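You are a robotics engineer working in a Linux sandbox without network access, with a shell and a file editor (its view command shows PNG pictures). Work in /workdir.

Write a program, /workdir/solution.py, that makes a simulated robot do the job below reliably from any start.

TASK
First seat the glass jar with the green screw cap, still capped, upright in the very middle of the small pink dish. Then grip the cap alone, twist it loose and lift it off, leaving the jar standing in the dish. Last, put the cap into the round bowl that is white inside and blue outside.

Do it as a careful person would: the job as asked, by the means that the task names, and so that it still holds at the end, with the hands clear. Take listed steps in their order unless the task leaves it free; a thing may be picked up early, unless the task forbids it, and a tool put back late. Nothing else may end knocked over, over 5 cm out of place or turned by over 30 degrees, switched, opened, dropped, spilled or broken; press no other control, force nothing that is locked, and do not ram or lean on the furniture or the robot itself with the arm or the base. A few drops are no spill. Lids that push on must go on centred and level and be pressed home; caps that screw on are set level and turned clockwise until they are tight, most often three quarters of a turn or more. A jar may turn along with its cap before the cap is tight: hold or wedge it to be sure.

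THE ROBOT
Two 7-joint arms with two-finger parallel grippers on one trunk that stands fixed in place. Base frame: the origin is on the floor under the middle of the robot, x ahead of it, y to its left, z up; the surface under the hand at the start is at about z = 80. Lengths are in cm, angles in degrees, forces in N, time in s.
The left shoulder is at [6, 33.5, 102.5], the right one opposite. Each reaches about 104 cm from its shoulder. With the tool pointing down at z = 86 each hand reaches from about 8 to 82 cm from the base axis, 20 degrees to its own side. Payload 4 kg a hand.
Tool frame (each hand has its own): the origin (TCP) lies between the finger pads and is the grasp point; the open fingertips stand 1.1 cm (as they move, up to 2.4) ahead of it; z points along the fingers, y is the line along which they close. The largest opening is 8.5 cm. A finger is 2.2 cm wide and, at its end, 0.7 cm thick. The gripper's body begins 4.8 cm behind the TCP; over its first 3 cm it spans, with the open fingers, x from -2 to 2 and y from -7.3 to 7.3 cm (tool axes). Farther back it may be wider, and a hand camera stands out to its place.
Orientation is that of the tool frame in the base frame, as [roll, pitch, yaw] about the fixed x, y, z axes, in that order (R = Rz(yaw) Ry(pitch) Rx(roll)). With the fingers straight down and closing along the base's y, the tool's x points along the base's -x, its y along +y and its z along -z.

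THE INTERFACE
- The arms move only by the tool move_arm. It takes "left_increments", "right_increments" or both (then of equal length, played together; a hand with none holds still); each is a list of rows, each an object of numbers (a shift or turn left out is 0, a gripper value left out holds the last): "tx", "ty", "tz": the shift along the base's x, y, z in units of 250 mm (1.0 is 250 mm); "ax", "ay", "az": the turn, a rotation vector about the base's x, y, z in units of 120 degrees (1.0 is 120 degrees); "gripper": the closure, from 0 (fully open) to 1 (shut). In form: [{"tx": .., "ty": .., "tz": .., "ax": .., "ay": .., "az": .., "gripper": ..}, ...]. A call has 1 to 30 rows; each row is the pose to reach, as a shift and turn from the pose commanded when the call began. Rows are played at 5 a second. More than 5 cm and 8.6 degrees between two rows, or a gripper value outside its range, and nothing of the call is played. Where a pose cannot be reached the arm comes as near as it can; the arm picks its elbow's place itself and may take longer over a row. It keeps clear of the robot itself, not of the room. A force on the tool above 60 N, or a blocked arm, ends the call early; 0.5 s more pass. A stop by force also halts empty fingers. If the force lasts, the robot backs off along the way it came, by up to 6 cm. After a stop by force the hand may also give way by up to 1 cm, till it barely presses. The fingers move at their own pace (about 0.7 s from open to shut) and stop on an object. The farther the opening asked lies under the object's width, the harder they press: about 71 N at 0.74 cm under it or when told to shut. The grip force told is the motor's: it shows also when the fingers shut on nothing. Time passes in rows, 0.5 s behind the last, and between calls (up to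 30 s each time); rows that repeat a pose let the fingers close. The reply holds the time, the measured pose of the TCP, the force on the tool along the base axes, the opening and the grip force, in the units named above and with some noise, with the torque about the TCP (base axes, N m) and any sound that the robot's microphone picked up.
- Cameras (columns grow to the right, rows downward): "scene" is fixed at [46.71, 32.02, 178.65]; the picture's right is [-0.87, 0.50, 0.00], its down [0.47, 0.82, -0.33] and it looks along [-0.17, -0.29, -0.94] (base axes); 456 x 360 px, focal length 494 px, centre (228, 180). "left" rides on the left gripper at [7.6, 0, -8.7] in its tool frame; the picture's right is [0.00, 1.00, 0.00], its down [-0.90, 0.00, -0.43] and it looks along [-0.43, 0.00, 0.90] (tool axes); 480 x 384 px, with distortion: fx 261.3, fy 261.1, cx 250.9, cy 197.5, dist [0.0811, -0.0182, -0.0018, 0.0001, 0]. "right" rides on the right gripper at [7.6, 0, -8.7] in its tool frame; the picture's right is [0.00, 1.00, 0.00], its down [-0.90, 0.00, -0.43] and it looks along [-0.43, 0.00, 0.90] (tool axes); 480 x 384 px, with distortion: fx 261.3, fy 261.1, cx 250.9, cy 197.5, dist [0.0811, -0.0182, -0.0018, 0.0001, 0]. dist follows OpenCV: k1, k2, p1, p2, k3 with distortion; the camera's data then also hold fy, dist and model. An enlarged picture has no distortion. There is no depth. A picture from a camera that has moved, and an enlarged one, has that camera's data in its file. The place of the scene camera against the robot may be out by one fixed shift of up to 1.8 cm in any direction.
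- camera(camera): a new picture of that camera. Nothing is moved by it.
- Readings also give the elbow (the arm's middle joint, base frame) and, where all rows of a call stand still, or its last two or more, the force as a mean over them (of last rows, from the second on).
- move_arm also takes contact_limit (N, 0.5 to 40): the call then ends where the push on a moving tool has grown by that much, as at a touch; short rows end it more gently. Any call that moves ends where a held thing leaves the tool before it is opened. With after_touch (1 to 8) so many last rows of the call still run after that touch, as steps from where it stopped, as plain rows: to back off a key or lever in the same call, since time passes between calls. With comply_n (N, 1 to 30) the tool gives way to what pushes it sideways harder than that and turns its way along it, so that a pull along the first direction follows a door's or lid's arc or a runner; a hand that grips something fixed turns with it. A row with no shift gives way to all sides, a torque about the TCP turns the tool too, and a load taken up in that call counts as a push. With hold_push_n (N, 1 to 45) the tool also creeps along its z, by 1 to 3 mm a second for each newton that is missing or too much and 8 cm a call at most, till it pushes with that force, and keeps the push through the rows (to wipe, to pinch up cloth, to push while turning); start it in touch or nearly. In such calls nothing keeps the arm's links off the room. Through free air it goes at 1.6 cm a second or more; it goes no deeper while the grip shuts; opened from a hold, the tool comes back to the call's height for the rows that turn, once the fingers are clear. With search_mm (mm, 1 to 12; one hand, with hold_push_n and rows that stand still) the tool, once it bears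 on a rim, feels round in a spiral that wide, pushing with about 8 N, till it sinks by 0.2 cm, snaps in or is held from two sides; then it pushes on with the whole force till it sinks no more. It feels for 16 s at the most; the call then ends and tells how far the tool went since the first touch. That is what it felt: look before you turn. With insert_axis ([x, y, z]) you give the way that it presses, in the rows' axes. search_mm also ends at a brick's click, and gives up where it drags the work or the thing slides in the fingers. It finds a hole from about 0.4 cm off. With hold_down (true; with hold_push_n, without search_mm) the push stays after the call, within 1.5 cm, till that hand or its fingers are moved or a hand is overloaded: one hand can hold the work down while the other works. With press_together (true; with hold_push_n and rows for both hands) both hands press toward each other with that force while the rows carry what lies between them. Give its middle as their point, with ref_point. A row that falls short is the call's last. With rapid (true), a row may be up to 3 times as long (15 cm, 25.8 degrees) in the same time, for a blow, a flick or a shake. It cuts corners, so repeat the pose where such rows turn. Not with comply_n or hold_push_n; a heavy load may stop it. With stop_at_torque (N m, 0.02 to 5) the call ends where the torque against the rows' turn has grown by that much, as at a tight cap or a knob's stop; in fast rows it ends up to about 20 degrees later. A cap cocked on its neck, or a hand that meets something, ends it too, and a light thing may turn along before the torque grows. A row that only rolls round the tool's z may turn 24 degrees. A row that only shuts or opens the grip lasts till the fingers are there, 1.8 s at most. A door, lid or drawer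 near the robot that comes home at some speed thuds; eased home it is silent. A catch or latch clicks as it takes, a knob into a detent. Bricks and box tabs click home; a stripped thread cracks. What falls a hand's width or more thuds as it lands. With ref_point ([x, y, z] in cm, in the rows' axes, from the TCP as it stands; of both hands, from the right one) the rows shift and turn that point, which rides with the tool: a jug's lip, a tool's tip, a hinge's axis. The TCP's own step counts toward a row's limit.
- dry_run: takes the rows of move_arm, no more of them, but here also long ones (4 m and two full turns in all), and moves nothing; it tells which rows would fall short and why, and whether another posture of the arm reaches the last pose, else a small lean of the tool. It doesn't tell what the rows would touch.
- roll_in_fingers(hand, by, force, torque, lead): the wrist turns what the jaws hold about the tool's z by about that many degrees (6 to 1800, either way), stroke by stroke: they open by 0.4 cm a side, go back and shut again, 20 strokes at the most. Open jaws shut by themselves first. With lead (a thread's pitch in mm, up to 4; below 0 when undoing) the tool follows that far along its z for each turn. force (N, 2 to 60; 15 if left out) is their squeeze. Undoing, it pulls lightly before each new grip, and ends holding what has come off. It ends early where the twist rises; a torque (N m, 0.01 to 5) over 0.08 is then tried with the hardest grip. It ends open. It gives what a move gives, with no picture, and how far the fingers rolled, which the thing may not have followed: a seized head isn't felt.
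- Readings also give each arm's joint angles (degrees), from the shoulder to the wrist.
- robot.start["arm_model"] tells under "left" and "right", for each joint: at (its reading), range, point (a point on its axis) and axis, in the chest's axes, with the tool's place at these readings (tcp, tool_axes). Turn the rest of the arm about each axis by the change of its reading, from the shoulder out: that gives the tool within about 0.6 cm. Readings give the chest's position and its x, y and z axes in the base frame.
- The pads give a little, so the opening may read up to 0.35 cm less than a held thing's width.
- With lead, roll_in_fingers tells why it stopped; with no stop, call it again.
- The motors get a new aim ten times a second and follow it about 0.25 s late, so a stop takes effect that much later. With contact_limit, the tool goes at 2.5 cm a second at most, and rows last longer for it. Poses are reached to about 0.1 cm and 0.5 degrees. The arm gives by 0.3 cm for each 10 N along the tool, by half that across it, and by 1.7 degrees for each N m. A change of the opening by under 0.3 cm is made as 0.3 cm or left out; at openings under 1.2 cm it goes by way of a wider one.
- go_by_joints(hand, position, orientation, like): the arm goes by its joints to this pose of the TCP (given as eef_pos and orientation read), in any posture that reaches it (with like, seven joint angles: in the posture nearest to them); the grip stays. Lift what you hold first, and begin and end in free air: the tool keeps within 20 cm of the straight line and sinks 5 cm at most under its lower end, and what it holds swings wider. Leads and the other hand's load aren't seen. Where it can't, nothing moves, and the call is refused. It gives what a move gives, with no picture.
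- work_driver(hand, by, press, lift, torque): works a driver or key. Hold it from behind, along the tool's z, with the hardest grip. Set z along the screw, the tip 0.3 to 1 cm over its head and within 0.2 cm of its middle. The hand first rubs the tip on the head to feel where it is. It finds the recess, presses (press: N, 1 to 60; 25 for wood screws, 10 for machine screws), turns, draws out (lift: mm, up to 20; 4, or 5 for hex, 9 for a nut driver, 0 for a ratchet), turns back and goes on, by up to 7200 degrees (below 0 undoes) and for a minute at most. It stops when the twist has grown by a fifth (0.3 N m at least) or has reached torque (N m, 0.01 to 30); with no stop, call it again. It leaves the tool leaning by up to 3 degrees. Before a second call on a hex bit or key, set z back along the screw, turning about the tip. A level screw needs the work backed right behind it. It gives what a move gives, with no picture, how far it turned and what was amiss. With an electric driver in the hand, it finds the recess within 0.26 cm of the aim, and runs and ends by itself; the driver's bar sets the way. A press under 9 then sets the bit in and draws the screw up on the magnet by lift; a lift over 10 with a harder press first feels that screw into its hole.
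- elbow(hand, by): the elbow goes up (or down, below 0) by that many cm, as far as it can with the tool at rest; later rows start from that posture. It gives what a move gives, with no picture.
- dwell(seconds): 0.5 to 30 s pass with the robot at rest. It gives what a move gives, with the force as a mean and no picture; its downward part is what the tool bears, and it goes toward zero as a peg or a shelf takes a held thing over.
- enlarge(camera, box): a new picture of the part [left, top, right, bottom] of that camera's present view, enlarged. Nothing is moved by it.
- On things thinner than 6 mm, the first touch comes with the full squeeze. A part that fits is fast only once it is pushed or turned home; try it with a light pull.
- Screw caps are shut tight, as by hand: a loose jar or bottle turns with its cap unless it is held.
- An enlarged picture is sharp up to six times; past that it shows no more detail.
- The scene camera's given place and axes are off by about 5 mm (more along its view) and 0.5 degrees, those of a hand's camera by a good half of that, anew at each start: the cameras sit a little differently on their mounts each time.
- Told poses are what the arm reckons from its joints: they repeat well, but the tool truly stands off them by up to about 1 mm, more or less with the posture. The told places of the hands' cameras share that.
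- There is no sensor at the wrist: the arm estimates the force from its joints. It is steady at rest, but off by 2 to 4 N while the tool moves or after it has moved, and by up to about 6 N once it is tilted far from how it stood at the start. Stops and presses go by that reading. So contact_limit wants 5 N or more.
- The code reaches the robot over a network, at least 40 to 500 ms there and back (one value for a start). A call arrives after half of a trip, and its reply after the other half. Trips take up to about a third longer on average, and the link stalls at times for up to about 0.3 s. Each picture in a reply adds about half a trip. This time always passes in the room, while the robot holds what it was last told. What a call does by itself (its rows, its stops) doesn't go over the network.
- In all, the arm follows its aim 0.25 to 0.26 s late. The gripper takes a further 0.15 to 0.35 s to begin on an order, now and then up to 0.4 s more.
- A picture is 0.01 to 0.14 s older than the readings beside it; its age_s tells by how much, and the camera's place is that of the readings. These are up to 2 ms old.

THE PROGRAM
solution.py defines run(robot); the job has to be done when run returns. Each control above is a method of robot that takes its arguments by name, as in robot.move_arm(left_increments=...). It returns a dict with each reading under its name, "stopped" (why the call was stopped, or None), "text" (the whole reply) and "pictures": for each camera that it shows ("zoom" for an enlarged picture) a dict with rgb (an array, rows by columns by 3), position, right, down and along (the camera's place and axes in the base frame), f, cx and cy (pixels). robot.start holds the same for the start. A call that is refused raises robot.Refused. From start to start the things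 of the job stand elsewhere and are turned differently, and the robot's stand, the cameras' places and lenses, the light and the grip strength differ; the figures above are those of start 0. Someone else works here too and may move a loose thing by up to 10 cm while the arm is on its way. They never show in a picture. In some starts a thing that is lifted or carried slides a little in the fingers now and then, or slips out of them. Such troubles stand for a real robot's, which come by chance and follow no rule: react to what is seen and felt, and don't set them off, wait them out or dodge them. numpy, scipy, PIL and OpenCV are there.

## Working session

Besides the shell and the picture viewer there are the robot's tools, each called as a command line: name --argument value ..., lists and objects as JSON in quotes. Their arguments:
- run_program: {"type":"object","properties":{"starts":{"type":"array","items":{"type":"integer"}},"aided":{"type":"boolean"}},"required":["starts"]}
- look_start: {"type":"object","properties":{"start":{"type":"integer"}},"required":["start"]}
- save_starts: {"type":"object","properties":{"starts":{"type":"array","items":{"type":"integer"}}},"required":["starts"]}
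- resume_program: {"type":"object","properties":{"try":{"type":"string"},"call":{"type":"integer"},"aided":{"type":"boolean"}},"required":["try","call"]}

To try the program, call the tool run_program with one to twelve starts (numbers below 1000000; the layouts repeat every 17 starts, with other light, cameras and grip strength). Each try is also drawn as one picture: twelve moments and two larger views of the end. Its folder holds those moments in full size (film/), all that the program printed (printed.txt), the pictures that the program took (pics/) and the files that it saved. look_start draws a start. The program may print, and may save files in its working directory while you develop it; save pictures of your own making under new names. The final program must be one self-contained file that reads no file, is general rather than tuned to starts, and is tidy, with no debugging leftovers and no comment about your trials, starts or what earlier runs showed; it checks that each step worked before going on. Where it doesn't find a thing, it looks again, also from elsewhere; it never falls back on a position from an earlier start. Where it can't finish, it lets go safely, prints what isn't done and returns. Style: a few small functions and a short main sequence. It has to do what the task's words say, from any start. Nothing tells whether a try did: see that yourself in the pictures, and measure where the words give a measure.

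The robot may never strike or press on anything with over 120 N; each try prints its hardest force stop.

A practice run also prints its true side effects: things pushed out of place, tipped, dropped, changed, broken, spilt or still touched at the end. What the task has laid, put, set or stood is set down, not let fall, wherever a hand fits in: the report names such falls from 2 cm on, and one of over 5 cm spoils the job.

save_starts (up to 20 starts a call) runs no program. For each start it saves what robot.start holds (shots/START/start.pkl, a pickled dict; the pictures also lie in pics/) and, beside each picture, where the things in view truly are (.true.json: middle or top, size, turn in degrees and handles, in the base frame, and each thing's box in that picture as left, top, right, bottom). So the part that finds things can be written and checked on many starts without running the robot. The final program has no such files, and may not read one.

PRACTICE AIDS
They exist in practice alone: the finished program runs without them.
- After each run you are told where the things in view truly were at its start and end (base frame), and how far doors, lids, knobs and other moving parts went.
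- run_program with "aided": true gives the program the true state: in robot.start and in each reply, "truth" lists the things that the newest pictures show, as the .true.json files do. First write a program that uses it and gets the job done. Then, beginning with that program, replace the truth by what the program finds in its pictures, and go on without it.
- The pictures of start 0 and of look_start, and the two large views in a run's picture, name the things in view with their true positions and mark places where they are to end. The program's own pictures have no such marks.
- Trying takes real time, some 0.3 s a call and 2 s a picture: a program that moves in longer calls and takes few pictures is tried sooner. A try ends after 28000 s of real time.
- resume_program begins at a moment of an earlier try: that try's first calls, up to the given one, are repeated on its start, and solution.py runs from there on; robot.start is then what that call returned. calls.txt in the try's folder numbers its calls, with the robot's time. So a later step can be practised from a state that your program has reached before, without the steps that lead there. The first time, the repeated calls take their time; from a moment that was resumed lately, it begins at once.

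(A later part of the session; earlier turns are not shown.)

```bash
cd /workdir; cat dev/hooks.py; cat dev/build.sh; ls runs; cat runs/016_start3/printed.txt; cat runs/016_start3/log.txt | cut -c1-220
```

```text
# ======== DEBUG HOOKS
import functools as _ft, traceback as _tb
np.set_printoptions(precision=2, suppress=True, linewidth=250)
_LOG = open('log.txt', 'w')
_N = [0]; _T = {}
def _log(*a): print(*a, file=_LOG, flush=True)
def _truth():
    out = []
    for t in _T.get('truth', []):
        if t['name'] in ('mint jar', 'lid', 'jewellery dish', 'cereal bowl') and 'centre' in t:
            out.append('%s %s y%s t%s' % (t['name'].split()[-1], t['centre'], t.get('yaw'), t.get('tilt')))
    return ' | '.join(out)
class _Robot:
    def __init__(s, r): s._r = r; s.start = r.start; s.Refused = r.Refused
    def __getattr__(s, name):
        def call(**k):
            _N[0] += 1
            try: r = getattr(s._r, name)(**k)
            except s._r.Refused as e:
                _log('  #%d REFUSED' % _N[0], name, e); raise
            if 'truth' in r: _T['truth'] = r['truth']
            if name == 'camera':
                _log('  #%d cam' % _N[0], k['camera'], 'TRUE', _truth())
            elif 'left_eef_pos' in r:
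                h = k.get('hand') or ('left' if 'left_increments' in k else 'right')
                n = len(k.get(h + '_increments', []))
                extra = [l for l in r['text'].split('\n') if any(w in l.lower() for w in ('sound', 'heard', 'short', 'microphone'))]
                _log('  #%d' % _N[0], name[:4], h[0], n, 't', r['t'], r[h + '_eef_pos'], r[h + '_orientation'], 'F', r[h + '_force'], 'Tz', r[h + '_torque'][2], 'w', r[h + '_width'],
                     'q', [round(q) for q in r[h + '_joint angles']], 'e', [round(q) for q in r[h + '_elbow']], r['stopped'] or '', extra or '')
            return r
        return call
def _wrap(name, enter):
    f = globals()[name]
    @_ft.wraps(f)
    def g(*a, **k):
        if enter: _log(name.upper(), *[x.name if hasattr(x, 'name') else x for x in a if not isinstance(x, (list, dict))])
        try: r = f(*a, **k)
        except Setback as e:
            _log('!! SETBACK in', name, e); raise
        if name == 'find': _log('     find', a[1].name, round(float(a[2]), 2), '->', r)
        if name == 'calibrate': _log('     mount', a[0].mount_error[:3], np.degrees(a[0].mount_error[3:]))
        return r
    globals()[name] = g
_wrap('find', False)
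for _n in "calibrate grip_cap carry lower_into_dish seat_jar hold_jar release_jar unscrew put_cap_in_bowl search fetch_cap open_jar".split():
    if _n in globals(): _wrap(_n, True)
_run = run
def run(robot):
    try: _run(_Robot(robot))
    except Exception:
        _log(_tb.format_exc()); print(_tb.format_exc()[-600:])
#!/bin/bash
cd /workdir
if [ "$1" = clean ]; then cp dev/main.py solution.py; else cat dev/main.py dev/hooks.py > solution.py; fi
python3 -m py_compile solution.py; wc -l solution.py
002_start13
003_start4
004_start4
005_start4
006_start4
007_start4
008_start4
010_start0
010_start4
011_start0
011_start1
012_start0
012_start1
013_start0
013_start1
014_start0
015_start0
015_start1
016_start10
016_start13
016_start2
016_start3
Trying again: the jar is not in the middle of the dish
Trying again: the jar did not come down on the floor of the dish
Trying again: the cap is not where it was expected
Trying again: the jar is not in the middle of the dish
Not done: stopped in row 8 (left hand): the force on the tool passed its limit at 60 N (the readings are from after the stop); the commanded pose is now the measured one
OPEN_JAR left right
  #1 move r 20 t 4.7 [25.25, -21.24, 115.15] [179.9, -0.3, 89.3] F [-0.7, -0.3, -1.2] Tz -0.06 w 8.51 q [30, -12, 0, 98, 0, 94, 59] e [-1, -38, 144]  
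  #2 move r 18 t 9.0 [25.56, -37.7, 116.07] [-179.5, 0.4, -11.9] F [1.3, -1.5, -0.5] Tz -0.07 w 8.51 q [3, -16, 11, 98, 3, 98, -4] e [-5, -34, 143]  
SEAT_JAR left
  #3 move l 1 t 9.9 [43.97, 31.89, 111.46] [-180.0, 0.0, 179.8] F [-0.3, -0.6, 0.1] Tz 0.0 w 8.51 q [-36, 14, -50, 83, 11, 88, 168] e [13, 39, 143]  
  #4 move l 8 t 12.9 [30.01, 5.02, 112.0] [-180.0, 0.1, 179.8] F [0.5, 0.9, -0.7] Tz -0.1 w 8.51 q [4, 14, -59, 84, 12, 89, 118] e [16, 33, 143]  
SEARCH left cap 91.1
  #5 cam left TRUE jar [44.8, 13.7, 85.4] y43.0 t0 | lid [44.8, 13.7, 90.4] y43.0 t0 | dish [26.2, 22.1, 80.9] y-172.0 t0 | bowl [50.4, -10.0, 83.4] y180.0 t0
     find cap 91.1 -> [44.12 13.22 91.1   0.  ]
SEARCH left dish 81.8
  #6 cam left TRUE jar [44.8, 13.7, 85.4] y43.0 t0 | lid [44.8, 13.7, 90.4] y43.0 t0 | dish [26.2, 22.1, 80.9] y-172.0 t0 | bowl [50.4, -10.0, 83.4] y180.0 t0
     find dish 81.8 -> [26.24 21.57 81.8   7.04]
SEARCH left bowl 86.8
  #7 cam left TRUE jar [44.8, 13.7, 85.4] y43.0 t0 | lid [44.8, 13.7, 90.4] y43.0 t0 | dish [26.2, 22.1, 80.9] y-172.0 t0 | bowl [50.4, -10.0, 83.4] y180.0 t0
     find bowl 86.8 -> None
  #8 cam scene TRUE jar [44.8, 13.7, 85.4] y43.0 t0 | lid [44.8, 13.7, 90.4] y43.0 t0 | dish [26.2, 22.1, 80.9] y-172.0 t0 | bowl [50.4, -10.0, 83.4] y180.0 t0
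     find bowl 86.8 -> [ 51.08 -10.16  86.8    0.  ]
CALIBRATE left [44.12 13.22 91.1   0.  ]
  #9 move l 5 t 17.6 [44.02, 13.17, 102.97] [-180.0, -0.1, -179.8] F [0.9, 0.5, -1.1] Tz -0.05 w 8.51 q [-8, 26, -53, 87, 21, 78, 133] e [24, 36, 141]  
  #10 cam left TRUE jar [44.8, 13.7, 85.4] y43.0 t0 | lid [44.8, 13.7, 90.4] y43.0 t0 | dish [26.2, 22.1, 80.9] y-172.0 t0 | bowl [50.4, -10.0, 83.4] y180.0 t0
     find cap 91.1 -> [44.49 13.5  91.1   0.  ]
  #11 move l 14 t 21.4 [44.12, 20.22, 103.07] [179.9, 0.0, -90.0] F [1.1, 1.2, -1.9] Tz 0.01 w 8.51 q [-6, 17, -32, 92, 9, 74, 62] e [18, 35, 143]  
  #12 cam left TRUE jar [44.8, 13.7, 85.4] y43.0 t0 | lid [44.8, 13.7, 90.4] y43.0 t0 | dish [26.2, 22.1, 80.9] y-172.0 t0
     find cap 91.1 -> [44.89 13.75 91.1   0.  ]
  #13 move l 2 t 23.6 [44.24, 20.26, 96.99] [179.9, 0.0, -90.2] F [0.0, 0.0, -2.3] Tz -0.14 w 8.51 q [-4, 20, -31, 100, 12, 63, 60] e [20, 35, 142]  
  #14 cam left TRUE jar [44.8, 13.7, 85.4] y43.0 t0 | lid [44.8, 13.7, 90.4] y43.0 t0 | dish [26.2, 22.1, 80.9] y-172.0 t0
     find cap 91.1 -> [44.88 13.7  91.1  -0.  ]
  #15 move l 13 t 27.3 [44.1, 20.21, 96.94] [-179.6, 0.1, -179.1] F [0.7, 0.7, -0.8] Tz -0.22 w 8.51 q [-20, 26, -54, 100, 23, 66, 138] e [23, 40, 140]  
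  #16 cam left TRUE jar [44.8, 13.7, 85.4] y43.0 t0 | lid [44.8, 13.7, 90.4] y43.0 t0 | dish [26.2, 22.1, 80.9] y-172.0 t0
     find cap 91.1 -> [44.35 13.97 91.1  -0.  ]
  #17 move l 2 t 28.8 [44.14, 13.16, 96.99] [179.5, 0.0, -179.9] F [1.3, -1.3, -2.4] Tz -0.05 w 8.51 q [-7, 30, -52, 94, 25, 69, 128] e [26, 36, 139]  
  #18 cam left TRUE jar [44.8, 13.7, 85.4] y43.0 t0 | lid [44.8, 13.7, 90.4] y43.0 t0 | dish [26.2, 22.1, 80.9] y-172.0 t0 | bowl [50.4, -10.0, 83.4] y180.0 t0
     find cap 91.1 -> [44.39 13.51 91.1   0.  ]
     mount [ 0.12  0.13 -0.96] [-0.03 -0.05 -0.08]
  #19 move l 2 t 30.4 [44.13, 13.28, 103.06] [-179.6, -0.2, 180.0] F [0.9, 1.0, -1.8] Tz -0.18 w 8.51 q [-9, 26, -55, 87, 22, 78, 132] e [24, 37, 140]  
GRIP_CAP left [44.12 13.22 91.1   0.  ]
  #20 cam left TRUE jar [44.8, 13.7, 85.4] y43.0 t0 | lid [44.8, 13.7, 90.4] y43.0 t0 | dish [26.2, 22.1, 80.9] y-172.0 t0 | bowl [50.4, -10.0, 83.4] y180.0 t0
     find cap 91.1 -> [44.94 13.71 91.1   0.  ]
  #21 move l 1 t 31.7 [44.9, 13.77, 103.01] [179.7, -0.1, 180.0] F [0.9, -0.1, -2.1] Tz -0.13 w 8.51 q [-9, 27, -54, 86, 22, 78, 133] e [24, 37, 140]  
  #22 move l 2 t 34.8 [44.92, 13.72, 97.08] [-179.7, -0.4, -180.0] F [-0.3, 0.0, -1.0] Tz 0.12 w 8.51 q [-8, 30, -53, 93, 25, 69, 130] e [27, 37, 139]  
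  #23 cam left TRUE jar [44.8, 13.7, 85.4] y43.0 t0 | lid [44.8, 13.7, 90.4] y43.0 t0 | dish [26.2, 22.1, 80.9] y-172.0 t0 | bowl [50.4, -10.0, 83.4] y180.0 t0
     find cap 91.1 -> [44.96 13.71 91.1  -0.  ]
  #24 move l 1 t 36.0 [44.94, 13.7, 97.15] [-179.9, 0.2, -180.0] F [0.3, 0.2, -0.6] Tz 0.0 w 8.51 q [-8, 30, -52, 94, 25, 69, 130] e [26, 37, 139]  
  #25 move l 2 t 39.0 [45.01, 13.68, 91.39] [179.8, -0.6, 179.9] F [0.1, 0.1, 0.1] Tz 0.04 w 8.51 q [-6, 35, -50, 98, 29, 61, 127] e [29, 36, 137]  
  #26 cam left TRUE jar [44.8, 13.7, 85.4] y43.0 t0 | lid [44.8, 13.7, 90.4] y43.0 t0 | dish [26.2, 22.1, 80.9] y-172.0 t0 | bowl [50.4, -10.0, 83.4] y180.0 t0
     find cap 91.1 -> [45.14 13.73 91.1   0.  ]
  #27 move l 1 t 41.4 [45.02, 13.69, 91.43] [179.8, -0.6, 179.9] F [0.1, -0.3, 0.6] Tz 0.01 w 6.12 q [-6, 35, -50, 98, 29, 62, 127] e [29, 36, 137]  
LOWER_INTO_DISH left [26.24 21.57 81.8   7.04] [ 51.08 -10.16  86.8    0.  ]
CARRY left [  26.24   21.57   94.7  -172.96   90.  ] [ 51.08 -10.16  86.8    0.  ]
  #28 move l 4 t 43.0 [44.97, 13.63, 94.69] [179.8, -0.5, 179.9] F [-0.4, 0.0, -4.7] Tz -0.21 w 6.12 q [-7, 32, -51, 95, 27, 66, 129] e [28, 36, 138]  
  #29 move l 13 t 46.3 [26.29, 21.62, 94.65] [-179.7, -0.1, -172.9] F [2.0, -0.1, -4.1] Tz -0.21 w 6.12 q [-37, -3, -62, 128, -3, 53, 150] e [3, 32, 144]  
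  #30 cam left TRUE jar [26.2, 21.5, 88.7] y50.0 t1 | lid [26.1, 21.6, 93.7] y50.0 t1 | dish [26.2, 22.1, 80.9] y-172.0 t0
     find cap 94.35 -> [25.88 21.56 94.81  0.  ]
     find dish 81.8 -> [26.   22.12 81.8   7.23]
  #31 move l 1 t 47.8 [26.36, 22.14, 94.67] [-179.9, 0.3, -173.0] F [0.8, 0.3, -4.6] Tz 0.02 w 6.12 q [-37, -4, -60, 129, -4, 53, 152] e [3, 32, 144]  
  #32 cam left TRUE jar [26.3, 22.1, 88.7] y50.0 t1 | lid [26.2, 22.1, 93.7] y50.0 t1 | dish [26.2, 22.1, 80.9] y-172.0 t0
     find cap 94.37 -> [25.93 22.12 94.84  0.  ]
     find dish 81.8 -> [25.97 22.08 81.8   7.14]
  #33 move l 1 t 49.2 [26.47, 22.11, 94.72] [179.9, -0.1, -172.9] F [0.3, -0.6, -4.2] Tz -0.04 w 6.12 q [-37, -3, -61, 128, -3, 53, 151] e [3, 32, 145]  
  #34 move l 11 t 51.8 [26.48, 22.09, 91.82] [179.9, 0.0, -172.9] F [1.1, 0.0, -4.7] Tz -0.02 w 6.12 q [-33, 5, -63, 132, 6, 46, 139] e [8, 35, 144] stopped in row 9 (left hand): the force on the tool changed by as much 
  #35 move l 1 t 53.1 [26.47, 22.09, 91.82] [179.9, 0.0, -172.9] F [0.4, 0.9, -0.3] Tz 0.09 w 8.51 q [-33, 5, -63, 132, 6, 46, 139] e [8, 35, 144]  
  #36 move l 3 t 54.5 [26.42, 22.1, 97.03] [179.9, -0.1, -172.9] F [-0.4, 0.4, 0.4] Tz -0.34 w 8.51 q [-38, -8, -57, 125, -7, 59, 157] e [1, 30, 144]  
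  #37 cam left TRUE jar [26.4, 22.0, 85.8] y50.0 t0 | lid [26.4, 22.0, 90.8] y50.0 t0 | dish [26.2, 22.0, 80.9] y-173.0 t0
     find cap 91.5 -> [26.55 22.   91.5  -0.  ]
     find dish 81.8 -> [25.98 21.99 81.8   7.14]
!! SETBACK in seat_jar the jar is not in the middle of the dish
SEAT_JAR left
  #38 move l 3 t 56.4 [26.38, 22.06, 102.97] [179.9, 0.0, -172.8] F [0.4, -0.9, -0.9] Tz -0.33 w 8.51 q [-35, -14, -48, 117, -11, 73, 164] e [-3, 28, 143]  
  #39 move l 1 t 57.3 [26.39, 22.07, 102.95] [179.9, -0.1, -172.9] F [0.3, -0.7, -1.3] Tz -0.28 w 8.51 q [-35, -14, -48, 117, -11, 73, 163] e [-3, 28, 143]  
  #40 move l 6 t 59.5 [29.99, 4.98, 112.03] [-179.7, -0.1, 179.9] F [0.4, 0.6, -0.3] Tz -0.29 w 8.51 q [-2, 18, -69, 83, 16, 90, 113] e [18, 34, 143]  
SEARCH left cap 91.1
  #41 cam left TRUE jar [26.4, 22.0, 85.8] y50.0 t0 | lid [26.4, 22.0, 90.8] y50.0 t0 | dish [26.2, 22.0, 80.9] y-173.0 t0 | bowl [50.4, -10.0, 83.4] y180.0 t0
     find cap 91.1 -> [26.62 22.39 91.1  -0.  ]
SEARCH left dish 81.8
  #42 cam left TRUE jar [26.4, 22.0, 85.8] y50.0 t0 | lid [26.4, 22.0, 90.8] y50.0 t0 | dish [26.2, 22.0, 80.9] y-173.0 t0 | bowl [50.4, -10.0, 83.4] y180.0 t0
     find dish 81.8 -> [26.1  22.11 81.8   6.98]
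SEARCH left bowl 86.8
  #43 cam left TRUE jar [26.4, 22.0, 85.8] y50.0 t0 | lid [26.4, 22.0, 90.8] y50.0 t0 | dish [26.2, 22.0, 80.9] y-173.0 t0 | bowl [50.4, -10.0, 83.4] y180.0 t0
     find bowl 86.8 -> [32.88 34.35 86.8  -0.  ]
  #44 move l 5 t 63.3 [26.66, 22.45, 102.95] [-179.7, -0.1, 179.9] F [-0.2, 0.1, -0.9] Tz -0.13 w 8.51 q [-31, -13, -45, 117, -10, 73, 170] e [-3, 29, 143]  
GRIP_CAP left [26.62 22.39 91.5  -0.  ]
  #45 cam left TRUE jar [26.4, 22.0, 85.8] y50.0 t0 | lid [26.4, 22.0, 90.8] y50.0 t0 | dish [26.2, 22.0, 80.9] y-173.0 t0
     find cap 91.5 -> [26.47 21.98 91.5  -0.  ]
  #46 move l 1 t 64.6 [26.47, 22.01, 102.99] [179.8, 0.4, 179.9] F [0.9, 0.6, -0.9] Tz -0.01 w 8.51 q [-31, -13, -46, 117, -10, 72, 169] e [-3, 28, 143]  
  #47 move l 2 t 67.5 [26.49, 21.89, 97.51] [-180.0, -0.2, 179.9] F [0.0, 0.0, 0.6] Tz -0.04 w 8.51 q [-30, -7, -51, 124, -6, 60, 162] e [1, 31, 144]  
  #48 cam left TRUE jar [26.4, 22.0, 85.8] y50.0 t0 | lid [26.4, 22.0, 90.8] y50.0 t0 | dish [26.2, 22.0, 80.9] y-173.0 t0
     find cap 91.5 -> [26.59 21.98 91.5  -0.  ]
  #49 move l 1 t 68.8 [26.58, 22.01, 97.51] [-179.9, -0.1, -180.0] F [-1.1, -0.7, -0.4] Tz 0.04 w 8.51 q [-30, -7, -51, 124, -6, 60, 162] e [1, 31, 144]  
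  #50 move l 2 t 71.8 [26.62, 21.97, 91.82] [179.6, -0.4, 179.9] F [0.1, 0.1, -0.8] Tz -0.05 w 8.51 q [-25, 5, -55, 131, 5, 47, 146] e [8, 35, 144]  
  #51 cam left TRUE jar [26.4, 22.0, 85.8] y50.0 t0 | lid [26.4, 22.0, 90.8] y50.0 t0 | dish [26.2, 22.0, 80.9] y-173.0 t0
     find cap 91.5 -> [26.61 22.04 91.5   0.  ]
  #52 move l 1 t 74.3 [26.59, 22.01, 91.83] [179.6, -0.3, 179.9] F [0.9, -0.9, 0.4] Tz -0.01 w 6.05 q [-25, 4, -55, 131, 5, 47, 147] e [8, 35, 144]  
LOWER_INTO_DISH left [26.1  22.11 81.8   6.98] [32.88 34.35 86.8  -0.  ]
CARRY left [  26.1    22.11   94.7  -173.02   90.  ] [32.88 34.35 86.8  -0.  ]
  #53 move l 3 t 75.7 [26.61, 22.0, 94.64] [-179.9, -0.1, 180.0] F [0.0, -1.2, -4.6] Tz -0.19 w 6.05 q [-29, -2, -54, 128, -2, 53, 156] e [4, 33, 144]  
  #54 move l 3 t 77.0 [26.07, 22.15, 94.69] [-180.0, 0.0, -173.2] F [0.6, 0.1, -3.0] Tz -0.12 w 6.05 q [-29, -3, -53, 129, -4, 53, 151] e [3, 32, 144]  
  #55 cam left TRUE jar [26.0, 22.1, 88.7] y57.0 t0 | lid [25.9, 22.1, 93.7] y57.0 t0 | dish [26.2, 22.0, 80.9] y-173.0 t0
     find cap 94.39 -> [25.7  22.13 94.78  0.  ]
     find dish 81.8 -> [26.02 21.97 81.8   7.09]
  #56 move l 1 t 78.4 [26.35, 21.99, 94.72] [-180.0, 0.0, -173.3] F [0.5, -1.0, -4.3] Tz -0.12 w 6.05 q [-29, -3, -54, 128, -3, 53, 150] e [3, 32, 144]  
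  #57 cam left TRUE jar [26.3, 21.9, 88.7] y57.0 t0 | lid [26.2, 22.0, 93.7] y57.0 t0 | dish [26.2, 22.0, 80.9] y-173.0 t0
     find cap 94.42 -> [26.01 21.97 94.78  0.  ]
     find dish 81.8 -> [26.01 21.97 81.8   7.2 ]
  #58 move l 1 t 79.8 [26.35, 21.99, 94.72] [-179.9, 0.0, -173.2] F [0.4, -1.0, -4.2] Tz -0.12 w 6.05 q [-29, -3, -54, 128, -3, 53, 150] e [3, 32, 144]  
  #59 move l 11 t 81.9 [26.4, 21.96, 92.78] [-179.9, 0.0, -173.3] F [1.0, 0.5, -3.5] Tz -0.1 w 6.05 q [-27, 2, -55, 131, 2, 48, 144] e [6, 34, 145] stopped in row 7 (left hand): the force on the tool changed by as much a
!! SETBACK in lower_into_dish the jar did not come down on the floor of the dish
CARRY left [  44.12   13.22   94.7  -180.     90.  ] [32.88 34.35 86.8  -0.  ]
  #60 move l 2 t 83.2 [26.4, 21.95, 94.71] [-180.0, 0.0, -173.2] F [1.1, 0.9, -4.3] Tz -0.23 w 6.05 q [-29, -3, -54, 128, -3, 53, 150] e [4, 33, 144]  
  #61 move l 12 t 86.3 [44.06, 13.21, 94.67] [179.6, -0.2, -179.6] F [-0.1, -0.9, -4.1] Tz -0.03 w 6.05 q [-4, 30, -48, 97, 25, 65, 129] e [27, 35, 139]  
!! SETBACK in seat_jar the jar did not come down on the floor of the dish
SEAT_JAR left
  #62 move l 20 t 89.1 [44.11, 13.19, 91.5] [-179.9, -0.1, 180.0] F [0.3, -0.4, -2.7] Tz -0.07 w 6.05 q [-4, 32, -47, 100, 27, 59, 128] e [28, 35, 138] stopped in row 11 (left hand): the force on the tool changed by as m
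< truncated lines 196-252 >
...80.0, -0.1, -180.0] F [1.4, -1.0, 1.8] Tz 0.17 w 6.05 q [-3, 32, -46, 100, 27, 60, 128] e [28, 35, 138]  
LOWER_INTO_DISH left [26.26 22.06 81.8   7.  ] [ 51.08 -10.16  86.8    0.  ]
CARRY left [  26.26   22.06   94.7  -173.     90.  ] [ 51.08 -10.16  86.8    0.  ]
  #95 move l 4 t 131.9 [44.15, 13.2, 94.68] [-180.0, -0.1, -179.9] F [0.2, -0.3, -3.7] Tz -0.38 w 6.05 q [-5, 30, -48, 97, 24, 64, 130] e [27, 36, 139]  
  #96 move l 12 t 135.0 [26.33, 22.03, 94.61] [-179.8, 0.0, -173.1] F [-0.3, -1.1, -4.5] Tz -0.16 w 6.05 q [-30, -3, -55, 129, -3, 53, 151] e [3, 32, 144]  
  #97 cam left TRUE jar [26.2, 22.0, 88.6] y58.0 t0 | lid [26.2, 22.0, 93.6] y58.0 t0 | dish [26.2, 21.9, 80.9] y-173.0 t0
     find cap 94.31 -> [25.93 22.05 94.65  0.  ]
     find dish 81.8 -> [26.01 21.93 81.8   7.19]
  #98 move l 1 t 136.5 [26.38, 21.95, 94.62] [-179.9, 0.1, -173.1] F [-0.1, -0.8, -3.5] Tz -0.15 w 6.05 q [-30, -3, -55, 128, -3, 53, 150] e [4, 32, 144]  
  #99 move l 11 t 139.1 [26.4, 21.89, 91.86] [179.7, -0.1, -173.1] F [1.1, 0.2, -2.9] Tz -0.07 w 6.05 q [-27, 4, -57, 132, 5, 47, 139] e [8, 35, 144] stopped in row 9 (left hand): the force on the tool changed by as much
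  #100 move l 1 t 140.6 [26.4, 21.89, 91.86] [179.7, -0.1, -173.1] F [0.3, 0.2, 0.6] Tz -0.02 w 8.49 q [-27, 4, -57, 132, 5, 47, 140] e [8, 35, 144]  
  #101 move l 3 t 141.9 [26.3, 21.91, 96.99] [-179.8, 0.2, -173.2] F [0.5, 0.1, -1.2] Tz -0.27 w 8.49 q [-31, -7, -52, 126, -6, 59, 156] e [1, 31, 144]  
  #102 cam left TRUE jar [26.3, 21.9, 85.8] y58.0 t0 | lid [26.3, 21.9, 90.8] y58.0 t0 | dish [26.2, 21.9, 80.9] y-173.0 t0
     find cap 91.5 -> [26.42 21.93 91.5  -0.  ]
     find dish 81.8 -> [25.99 21.92 81.8   7.23]
!! SETBACK in seat_jar the jar is not in the middle of the dish
!! SETBACK in open_jar the jar is not in the middle of the dish
OPEN_JAR left right
  #103 move r 2 t 143.6 [25.61, -37.66, 116.01] [180.0, 0.1, -11.7] F [-3.1, -0.7, -1.3] Tz -0.02 w 8.51 q [3, -16, 11, 98, 3, 97, -4] e [-5, -34, 143]  
SEAT_JAR left
  #104 move l 4 t 145.1 [26.36, 21.92, 103.03] [179.8, 0.3, -173.2] F [0.0, -0.1, 0.6] Tz -0.24 w 8.49 q [-31, -13, -46, 117, -10, 73, 162] e [-3, 28, 143]  
  #105 move l 1 t 146.0 [26.37, 21.91, 103.03] [179.8, 0.2, -173.2] F [0.5, -0.3, 0.6] Tz -0.29 w 8.49 q [-31, -13, -46, 117, -10, 73, 162] e [-3, 28, 143]  
  #106 move l 6 t 148.0 [30.04, 4.94, 111.96] [179.7, -0.1, 179.9] F [1.1, 0.1, -1.0] Tz -0.26 w 8.49 q [0, 17, -67, 83, 16, 90, 114] e [18, 34, 143]  
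SEARCH left cap 91.1
  #107 cam left TRUE jar [26.3, 21.9, 85.8] y58.0 t0 | lid [26.3, 21.9, 90.8] y58.0 t0 | dish [26.2, 21.9, 80.9] y-173.0 t0 | bowl [50.4, -10.0, 83.4] y180.0 t0
     find cap 91.1 -> [26.44 22.28 91.1  -0.  ]
SEARCH left dish 81.8
  #108 cam left TRUE jar [26.3, 21.9, 85.8] y58.0 t0 | lid [26.3, 21.9, 90.8] y58.0 t0 | dish [26.2, 21.9, 80.9] y-173.0 t0 | bowl [50.4, -10.0, 83.4] y180.0 t0
     find dish 81.8 -> [26.1  21.99 81.8   6.79]
SEARCH left bowl 86.8
  #109 cam left TRUE jar [26.3, 21.9, 85.8] y58.0 t0 | lid [26.3, 21.9, 90.8] y58.0 t0 | dish [26.2, 21.9, 80.9] y-173.0 t0 | bowl [50.4, -10.0, 83.4] y180.0 t0
     find bowl 86.8 -> [32.86 34.26 86.8  -0.  ]
  #110 move l 5 t 151.9 [26.37, 22.38, 103.02] [-179.5, 0.2, 180.0] F [0.6, -1.2, -0.2] Tz -0.09 w 8.49 q [-28, -13, -42, 117, -10, 72, 169] e [-3, 29, 143]  
GRIP_CAP left [26.44 22.28 91.5  -0.  ]
  #111 cam left TRUE jar [26.3, 21.9, 85.8] y58.0 t0 | lid [26.3, 21.9, 90.8] y58.0 t0 | dish [26.2, 21.9, 80.9] y-173.0 t0
     find cap 91.5 -> [26.34 21.88 91.5  -0.  ]
  #112 move l 1 t 153.1 [26.36, 21.84, 103.04] [179.7, -0.1, 179.9] F [1.8, 0.7, 0.2] Tz -0.04 w 8.49 q [-28, -12, -44, 116, -9, 73, 166] e [-3, 29, 143]  
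  #113 move l 2 t 156.1 [26.33, 21.86, 97.5] [-180.0, 0.3, 180.0] F [0.5, -0.5, -1.0] Tz 0.02 w 8.49 q [-29, -8, -50, 125, -7, 60, 162] e [0, 31, 144]  
  #114 cam left TRUE jar [26.3, 21.9, 85.8] y58.0 t0 | lid [26.3, 21.9, 90.8] y58.0 t0 | dish [26.2, 21.9, 80.9] y-173.0 t0
     find cap 91.5 -> [26.43 21.92 91.5  -0.  ]
  #115 move l 1 t 157.3 [26.47, 21.93, 97.49] [180.0, 0.4, -180.0] F [1.3, -0.7, -0.8] Tz -0.05 w 8.49 q [-29, -7, -50, 125, -6, 60, 162] e [1, 31, 144]  
  #116 move l 2 t 160.3 [26.41, 21.94, 91.81] [180.0, 0.3, -179.9] F [1.4, 0.4, -0.7] Tz 0.1 w 8.49 q [-26, 3, -55, 132, 4, 46, 148] e [7, 35, 145]  
  #117 cam left TRUE jar [26.3, 21.9, 85.8] y58.0 t0 | lid [26.3, 21.9, 90.8] y58.0 t0 | dish [26.2, 21.9, 80.9] y-173.0 t0
     find cap 91.5 -> [26.48 21.94 91.5  -0.  ]
  #118 move l 1 t 162.7 [26.41, 21.94, 91.83] [-179.9, 0.3, -179.9] F [1.1, 0.7, -0.2] Tz 0.11 w 6.07 q [-26, 3, -55, 132, 4, 46, 148] e [7, 34, 145]  
LOWER_INTO_DISH left [26.1  21.99 81.8   6.79] [32.86 34.26 86.8  -0.  ]
CARRY left [  26.1    21.99   94.7  -173.21   90.  ] [32.86 34.26 86.8  -0.  ]
  #119 move l 3 t 164.2 [26.46, 21.96, 94.68] [-179.9, 0.3, -179.9] F [0.3, -1.5, -3.0] Tz -0.22 w 6.07 q [-28, -3, -53, 128, -3, 53, 157] e [4, 33, 144]  
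  #120 move l 2 t 165.3 [26.02, 22.01, 94.68] [179.7, -0.2, -173.1] F [1.0, 0.5, -4.6] Tz -0.27 w 6.07 q [-28, -3, -53, 129, -3, 54, 150] e [3, 32, 144]  
  #121 cam left TRUE jar [25.8, 22.0, 88.7] y64.0 t1 | lid [25.9, 22.0, 93.7] y64.0 t1 | dish [26.2, 21.9, 80.9] y-173.0 t0
     find cap 94.38 -> [25.63 22.04 94.75  0.  ]
     find dish 81.8 -> [25.98 21.91 81.8   7.14]
  #122 move l 1 t 166.7 [26.41, 21.84, 94.66] [-179.8, -0.1, -173.2] F [2.0, 0.3, -5.0] Tz -0.1 w 6.07 q [-28, -2, -53, 128, -3, 53, 150] e [4, 33, 144]  
  #123 cam left TRUE jar [26.3, 21.8, 88.7] y64.0 t0 | lid [26.3, 21.8, 93.7] y64.0 t0 | dish [26.2, 21.9, 80.9] y-173.0 t0
     find cap 94.36 -> [26.02 21.83 94.75  0.  ]
     find dish 81.8 -> [26.01 21.93 81.8   6.91]
  #124 move l 1 t 168.1 [26.39, 21.96, 94.71] [-179.8, 0.0, -173.2] F [1.7, -0.7, -4.1] Tz -0.08 w 6.07 q [-28, -3, -53, 128, -3, 53, 150] e [4, 33, 144]  
  #125 move l 11 t 170.7 [26.39, 21.97, 91.86] [179.7, -0.1, -173.1] F [0.6, 1.1, -3.6] Tz -0.03 w 6.07 q [-25, 4, -55, 132, 4, 46, 140] e [8, 35, 144] stopped in row 9 (left hand): the force on the tool changed by as mu
  #126 move l 1 t 172.2 [26.39, 21.96, 91.86] [179.7, -0.1, -173.1] F [0.6, 1.0, -0.2] Tz -0.03 w 8.51 q [-25, 4, -55, 132, 4, 47, 140] e [8, 35, 144]  
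  #127 move l 3 t 173.6 [26.33, 21.95, 97.06] [-179.8, 0.1, -173.2] F [0.5, -0.8, 0.5] Tz -0.12 w 8.51 q [-29, -7, -50, 125, -6, 59, 155] e [1, 31, 144]  
  #128 cam left TRUE jar [26.2, 22.0, 85.8] y64.0 t0 | lid [26.2, 22.0, 90.8] y64.0 t0 | dish [26.2, 22.0, 80.9] y-173.0 t0
     find cap 91.5 -> [26.33 22.05 91.5  -0.  ]
     find dish 81.8 -> [25.98 21.99 81.8   7.19]
  #129 move l 7 t 176.2 [30.01, 5.02, 111.9] [180.0, 0.0, -179.7] F [0.9, -0.7, -0.1] Tz -0.17 w 8.51 q [1, 16, -64, 84, 14, 89, 115] e [17, 34, 143]  
SEARCH left bowl 86.8
  #130 cam left TRUE jar [26.2, 22.0, 85.8] y64.0 t0 | lid [26.2, 22.0, 90.8] y64.0 t0 | dish [26.2, 22.0, 80.9] y-173.0 t0 | bowl [50.4, -10.0, 83.4] y180.0 t0
     find bowl 86.8 -> [32.81 34.27 86.8  -0.  ]
  #131 move l 20 t 181.3 [24.62, 23.01, 113.97] [-180.0, -0.2, -80.2] F [1.0, 0.5, -0.5] Tz -0.06 w 8.51 q [-33, -20, -37, 100, -12, 96, 77] e [-7, 26, 142]  
  #132 move l 19 t 185.8 [24.09, 41.94, 116.05] [-179.9, 0.2, 24.9] F [0.9, 0.1, 0.2] Tz -0.03 w 8.51 q [-70, -17, -27, 97, -8, 98, 18] e [1, 21, 143]  
  #133 move r 15 t 189.5 [17.44, -17.09, 116.01] [-179.8, 0.0, 55.1] F [0.3, -1.5, -0.2] Tz 0.03 w 8.51 q [26, -17, -17, 98, -5, 98, 12] e [-5, -39, 143]  
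  #134 go_b r 0 t 196.3 [33.48, 5.79, 132.02] [-142.7, -90.0, 17.8] F [1.4, -4.4, -6.9] Tz 0.41 w 8.51 q [56, -18, 1, 128, 2, -19, -2] e [-1, -44, 143]  
HOLD_JAR right [26.33 22.05 91.5  -0.  ] 88
  #135 move r 11 t 199.2 [26.07, 14.12, 102.66] [179.6, -70.2, 88.1] F [2.3, -1.8, -2.7] Tz 0.43 w 8.51 q [65, 20, 28, 139, 57, -64, -26] e [13, -20, 142]  
  #136 cam right TRUE jar [26.2, 22.0, 85.8] y64.0 t0 | lid [26.2, 22.0, 90.8] y64.0 t0 | dish [26.2, 22.0, 80.9] y-173.0 t0
     find cap 91.5 -> [26.04 21.6  91.5  -0.  ]
  #137 move r 4 t 205.9 [26.07, 14.01, 88.73] [-179.2, -70.0, 87.5] F [1.3, -1.2, -3.2] Tz 0.27 w 8.51 q [60, 50, 23, 142, 46, -89, -6] e [23, -5, 129]  
  #138 cam right TRUE jar [26.2, 22.0, 85.8] y64.0 t0 | lid [26.2, 22.0, 90.8] y64.0 t0 | dish [26.2, 22.0, 80.9] y-173.0 t0
     find cap 91.5 -> [26.07 22.19 91.5  -0.  ]
  #139 move r 9 t 210.2 [26.33, 21.62, 85.94] [-179.9, -69.6, 88.1] F [2.1, -3.5, -3.6] Tz 0.38 w 8.51 q [66, 54, 19, 130, 36, -80, -11] e [20, -2, 127]  
  #140 move r 1 t 212.3 [26.34, 21.61, 86.0] [179.2, -69.8, 88.6] F [2.7, -3.0, -3.1] Tz 0.46 w 7.13 q [67, 54, 19, 131, 35, -81, -11] e [20, -2, 127]  
UNSCREW left [26.33 22.05 91.5  -0.  ] 88
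  #141 move l 20 t 217.0 [10.3, 32.83, 112.38] [179.7, 0.0, -80.8] F [0.6, 0.0, -0.5] Tz 0.01 w 8.51 q [-26, -39, -4, 114, -2, 105, 103] e [-18, 22, 135]  
  #142 move l 8 t 219.3 [26.37, 21.98, 102.99] [179.8, 0.0, -92.0] F [1.0, -0.5, -0.9] Tz -0.25 w 8.51 q [-34, -14, -48, 116, -11, 73, 82] e [-3, 28, 143]  
  #143 elbo l 0 t 220.8 [26.42, 22.05, 102.95] [-179.9, -0.2, -91.9] F [0.2, -0.1, 0.2] Tz -0.03 w 8.51 q [-20, -11, -38, 117, -7, 72, 77] e [-2, 31, 144]  
  #144 cam left TRUE jar [26.4, 22.1, 85.8] y63.0 t0 | lid [26.4, 22.1, 90.8] y63.0 t0 | dish [26.2, 22.0, 80.9] y-173.0 t0
     find cap 91.5 -> [26.34 22.2  91.5  -0.  ]
  #145 move l 1 t 222.5 [26.41, 22.05, 102.96] [-179.9, -0.1, -91.9] F [0.3, -0.2, 0.2] Tz -0.03 w 7.64 q [-20, -11, -38, 117, -7, 72, 77] e [-2, 31, 144]  
  #146 move l 12 t 227.6 [26.31, 22.03, 92.0] [-179.9, -0.2, -91.9] F [-1.1, 0.3, -0.7] Tz 0.08 w 7.64 q [-16, 2, -45, 132, 2, 46, 62] e [7, 34, 145]  
  #147 move l 5 t 229.3 [26.31, 22.05, 92.02] [-180.0, 0.2, -128.2] F [0.4, 0.2, 0.0] Tz -0.08 w 7.64 q [-17, 2, -46, 132, 2, 46, 98] e [7, 34, 144]  
  #148 move l 1 t 231.5 [26.32, 22.07, 92.06] [179.9, 0.3, -128.0] F [-0.6, -0.4, 0.6] Tz -0.06 w 6.12 q [-17, 2, -46, 132, 2, 47, 98] e [7, 34, 144]  
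  #149 move l 16 t 235.4 [26.36, 22.01, 92.15] [179.9, 0.5, -56.1] F [-0.3, 1.0, 3.0] Tz -0.1 w 6.12 q [-12, 2, -41, 132, 2, 47, 26] e [7, 34, 144]  
  #150 move l 3 t 236.7 [26.33, 22.07, 92.4] [-180.0, 0.5, -56.1] F [0.5, 1.5, -7.6] Tz -0.34 w 6.12 q [-12, 2, -41, 131, 2, 48, 26] e [7, 34, 145]  
  #151 move l 2 t 237.8 [26.37, 22.05, 92.14] [179.8, 0.4, -56.1] F [-1.3, 0.4, 0.4] Tz -0.07 w 6.12 q [-12, 2, -41, 132, 2, 47, 26] e [7, 34, 145]  
  #152 move l 1 t 239.6 [26.37, 22.05, 92.15] [179.8, 0.5, -56.1] F [-0.8, -0.1, 1.3] Tz -0.13 w 7.68 q [-12, 2, -41, 132, 2, 47, 26] e [7, 34, 145]  
  #153 move l 9 t 242.1 [26.34, 22.05, 92.05] [-179.9, -0.5, -128.2] F [1.8, 0.9, 0.3] Tz -0.11 w 7.68 q [-14, 2, -42, 132, 1, 47, 100] e [7, 34, 145]  
  #154 move l 1 t 244.1 [26.32, 22.07, 92.06] [-180.0, -0.4, -128.1] F [0.8, -0.4, 0.2] Tz -0.15 w 6.07 q [-14, 2, -42, 132, 1, 47, 100] e [7, 34, 145]  
  #155 move l 9 t 246.6 [26.33, 22.07, 92.16] [179.9, -0.4, -56.2] F [0.8, 1.7, 0.7] Tz -0.24 w 6.07 q [-10, 1, -38, 132, 1, 47, 28] e [6, 34, 145]  
  #156 move l 3 t 247.9 [26.28, 22.12, 92.44] [180.0, -0.4, -56.3] F [1.6, 0.9, -8.3] Tz -0.11 w 6.07 q [-10, 0, -38, 132, 0, 47, 29] e [6, 34, 145]  
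  #157 move l 2 t 249.1 [26.34, 22.06, 92.15] [179.8, -0.3, -56.3] F [-0.1, -0.1, -1.8] Tz -0.08 w 6.07 q [-10, 1, -38, 132, 1, 47, 28] e [6, 34, 145]  
  #158 move l 1 t 250.4 [26.28, 22.04, 92.25] [179.9, -0.4, -55.8] F [0.4, 0.3, 1.1] Tz -0.09 w 7.64 q [-10, 1, -38, 132, 0, 47, 28] e [6, 34, 145]  
  #159 move l 9 t 252.9 [26.32, 22.08, 91.97] [-179.8, -0.1, -128.1] F [0.0, -0.3, 0.4] Tz -0.15 w 7.64 q [-11, 2, -39, 132, 1, 46, 99] e [7, 34, 145]  
  #160 move l 1 t 254.7 [26.35, 22.08, 92.0] [-179.9, 0.0, -128.0] F [-0.3, 0.3, 0.1] Tz -0.07 w 6.0 q [-11, 2, -39, 132, 1, 46, 99] e [7, 34, 145]  
  #161 move l 9 t 257.2 [26.34, 22.05, 92.1] [-180.0, 0.0, -56.2] F [0.4, 0.4, -0.9] Tz -0.07 w 6.0 q [-7, 1, -35, 132, 1, 47, 27] e [7, 34, 145]  
  #162 move l 3 t 258.5 [26.38, 22.11, 92.43] [-180.0, 0.1, -56.3] F [-0.6, 0.6, -8.5] Tz -0.13 w 6.0 q [-8, 1, -35, 132, 1, 48, 28] e [6, 34, 145]  
  #163 move l 2 t 259.6 [26.35, 22.05, 92.1] [-180.0, -0.1, -56.4] F [-0.5, 0.7, -4.0] Tz -0.23 w 6.0 q [-7, 1, -35, 132, 1, 47, 28] e [7, 34, 145]  
  #164 move l 1 t 261.0 [26.35, 22.06, 92.21] [-179.6, 0.1, -56.3] F [1.2, -0.1, 1.5] Tz -0.14 w 7.68 q [-7, 1, -36, 132, 2, 47, 27] e [6, 34, 145]  
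  #165 move l 9 t 263.5 [26.38, 22.04, 92.08] [179.9, 0.2, -127.9] F [0.6, -0.2, 0.2] Tz -0.04 w 7.68 q [-8, 2, -37, 132, 2, 47, 98] e [7, 34, 145]  
  #166 move l 1 t 265.5 [26.34, 22.08, 92.11] [179.7, 0.2, -127.8] F [0.6, -0.2, 0.6] Tz -0.01 w 6.05 q [-8, 2, -37, 132, 2, 47, 98] e [7, 34, 145]  
  #167 move l 9 t 268.0 [26.38, 22.07, 92.2] [179.7, 0.1, -56.0] F [1.0, -0.2, 0.0] Tz -0.24 w 6.05 q [-5, 2, -33, 132, 1, 47, 28] e [7, 34, 145]  
  #168 move l 3 t 269.3 [26.35, 22.05, 92.75] [179.7, 0.1, -56.1] F [0.1, 0.5, -1.2] Tz -0.21 w 6.05 q [-6, 1, -33, 131, 0, 49, 29] e [6, 34, 145]  
  #169 move l 8 t 271.7 [26.32, 22.07, 95.74] [179.7, 0.1, -56.1] F [2.4, -0.8, -0.6] Tz -0.18 w 6.05 q [-6, -4, -32, 127, -2, 56, 32] e [3, 33, 144]  
RELEASE_JAR right [26.33 22.05 91.5  -0.  ] 88
  #170 move r 1 t 273.0 [26.32, 21.61, 86.01] [179.2, -69.9, 88.6] F [-0.2, -2.9, -3.5] Tz 0.2 w 8.51 q [67, 54, 19, 131, 35, -81, -11] e [20, -2, 127]  
  #171 move r 9 t 275.5 [26.0, 14.07, 88.74] [-179.5, -69.7, 87.3] F [0.6, -2.2, -3.9] Tz 0.04 w 8.51 q [60, 50, 22, 142, 45, -88, -6] e [23, -5, 129]  
  #172 move r 15 t 277.7 [27.38, 13.64, 106.85] [-175.1, -72.2, 78.2] F [0.9, -2.9, -4.3] Tz 0.21 w 8.51 q [65, 13, 26, 138, 54, -56, -31] e [11, -24, 143] stopped in row 8 (left hand): the force on the tool passed its l
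!! SETBACK in release_jar stopped in row 8 (left hand): the force on the tool passed its limit at 60 N (the readings are from after the stop); the commanded pose is now the measured one
!! SETBACK in open_jar stopped in row 8 (left hand): the force on the tool passed its limit at 60 N (the readings are from after the stop); the commanded pose is now the measured one
  #173 move l 20 t 280.6 [26.68, 21.79, 93.18] [179.8, -2.8, -56.2] F [-1.4, 0.7, 1.9] Tz 0.02 w 6.05 q [-6, -2, -31, 132, -3, 47, 34] e [4, 33, 144] stopped in row 11 (left hand): the force on the tool changed by as muc
  #174 move l 1 t 281.9 [26.68, 21.79, 93.18] [179.8, -2.8, -56.2] F [-1.2, 0.9, 1.0] Tz 0.01 w 7.25 q [-6, -2, -31, 132, -3, 47, 34] e [4, 33, 144]  
  #175 move l 5 t 283.6 [26.62, 21.79, 103.0] [179.9, -2.9, -56.2] F [0.8, 0.3, -1.1] Tz -0.27 w 7.25 q [-7, -11, -26, 118, -7, 70, 40] e [-3, 33, 144]  
  #176 move l 1 t 284.9 [26.63, 21.79, 102.97] [179.9, -2.8, -56.2] F [0.9, 0.3, -1.1] Tz -0.28 w 8.51 q [-7, -11, -26, 118, -7, 70, 40] e [-3, 33, 144]  
  #177 move r 1 t 285.8 [27.36, 13.65, 106.55] [-175.5, -72.1, 78.7] F [1.0, -1.5, -3.3] Tz 0.21 w 8.51 q [65, 14, 26, 138, 54, -56, -30] e [11, -24, 143]  
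```

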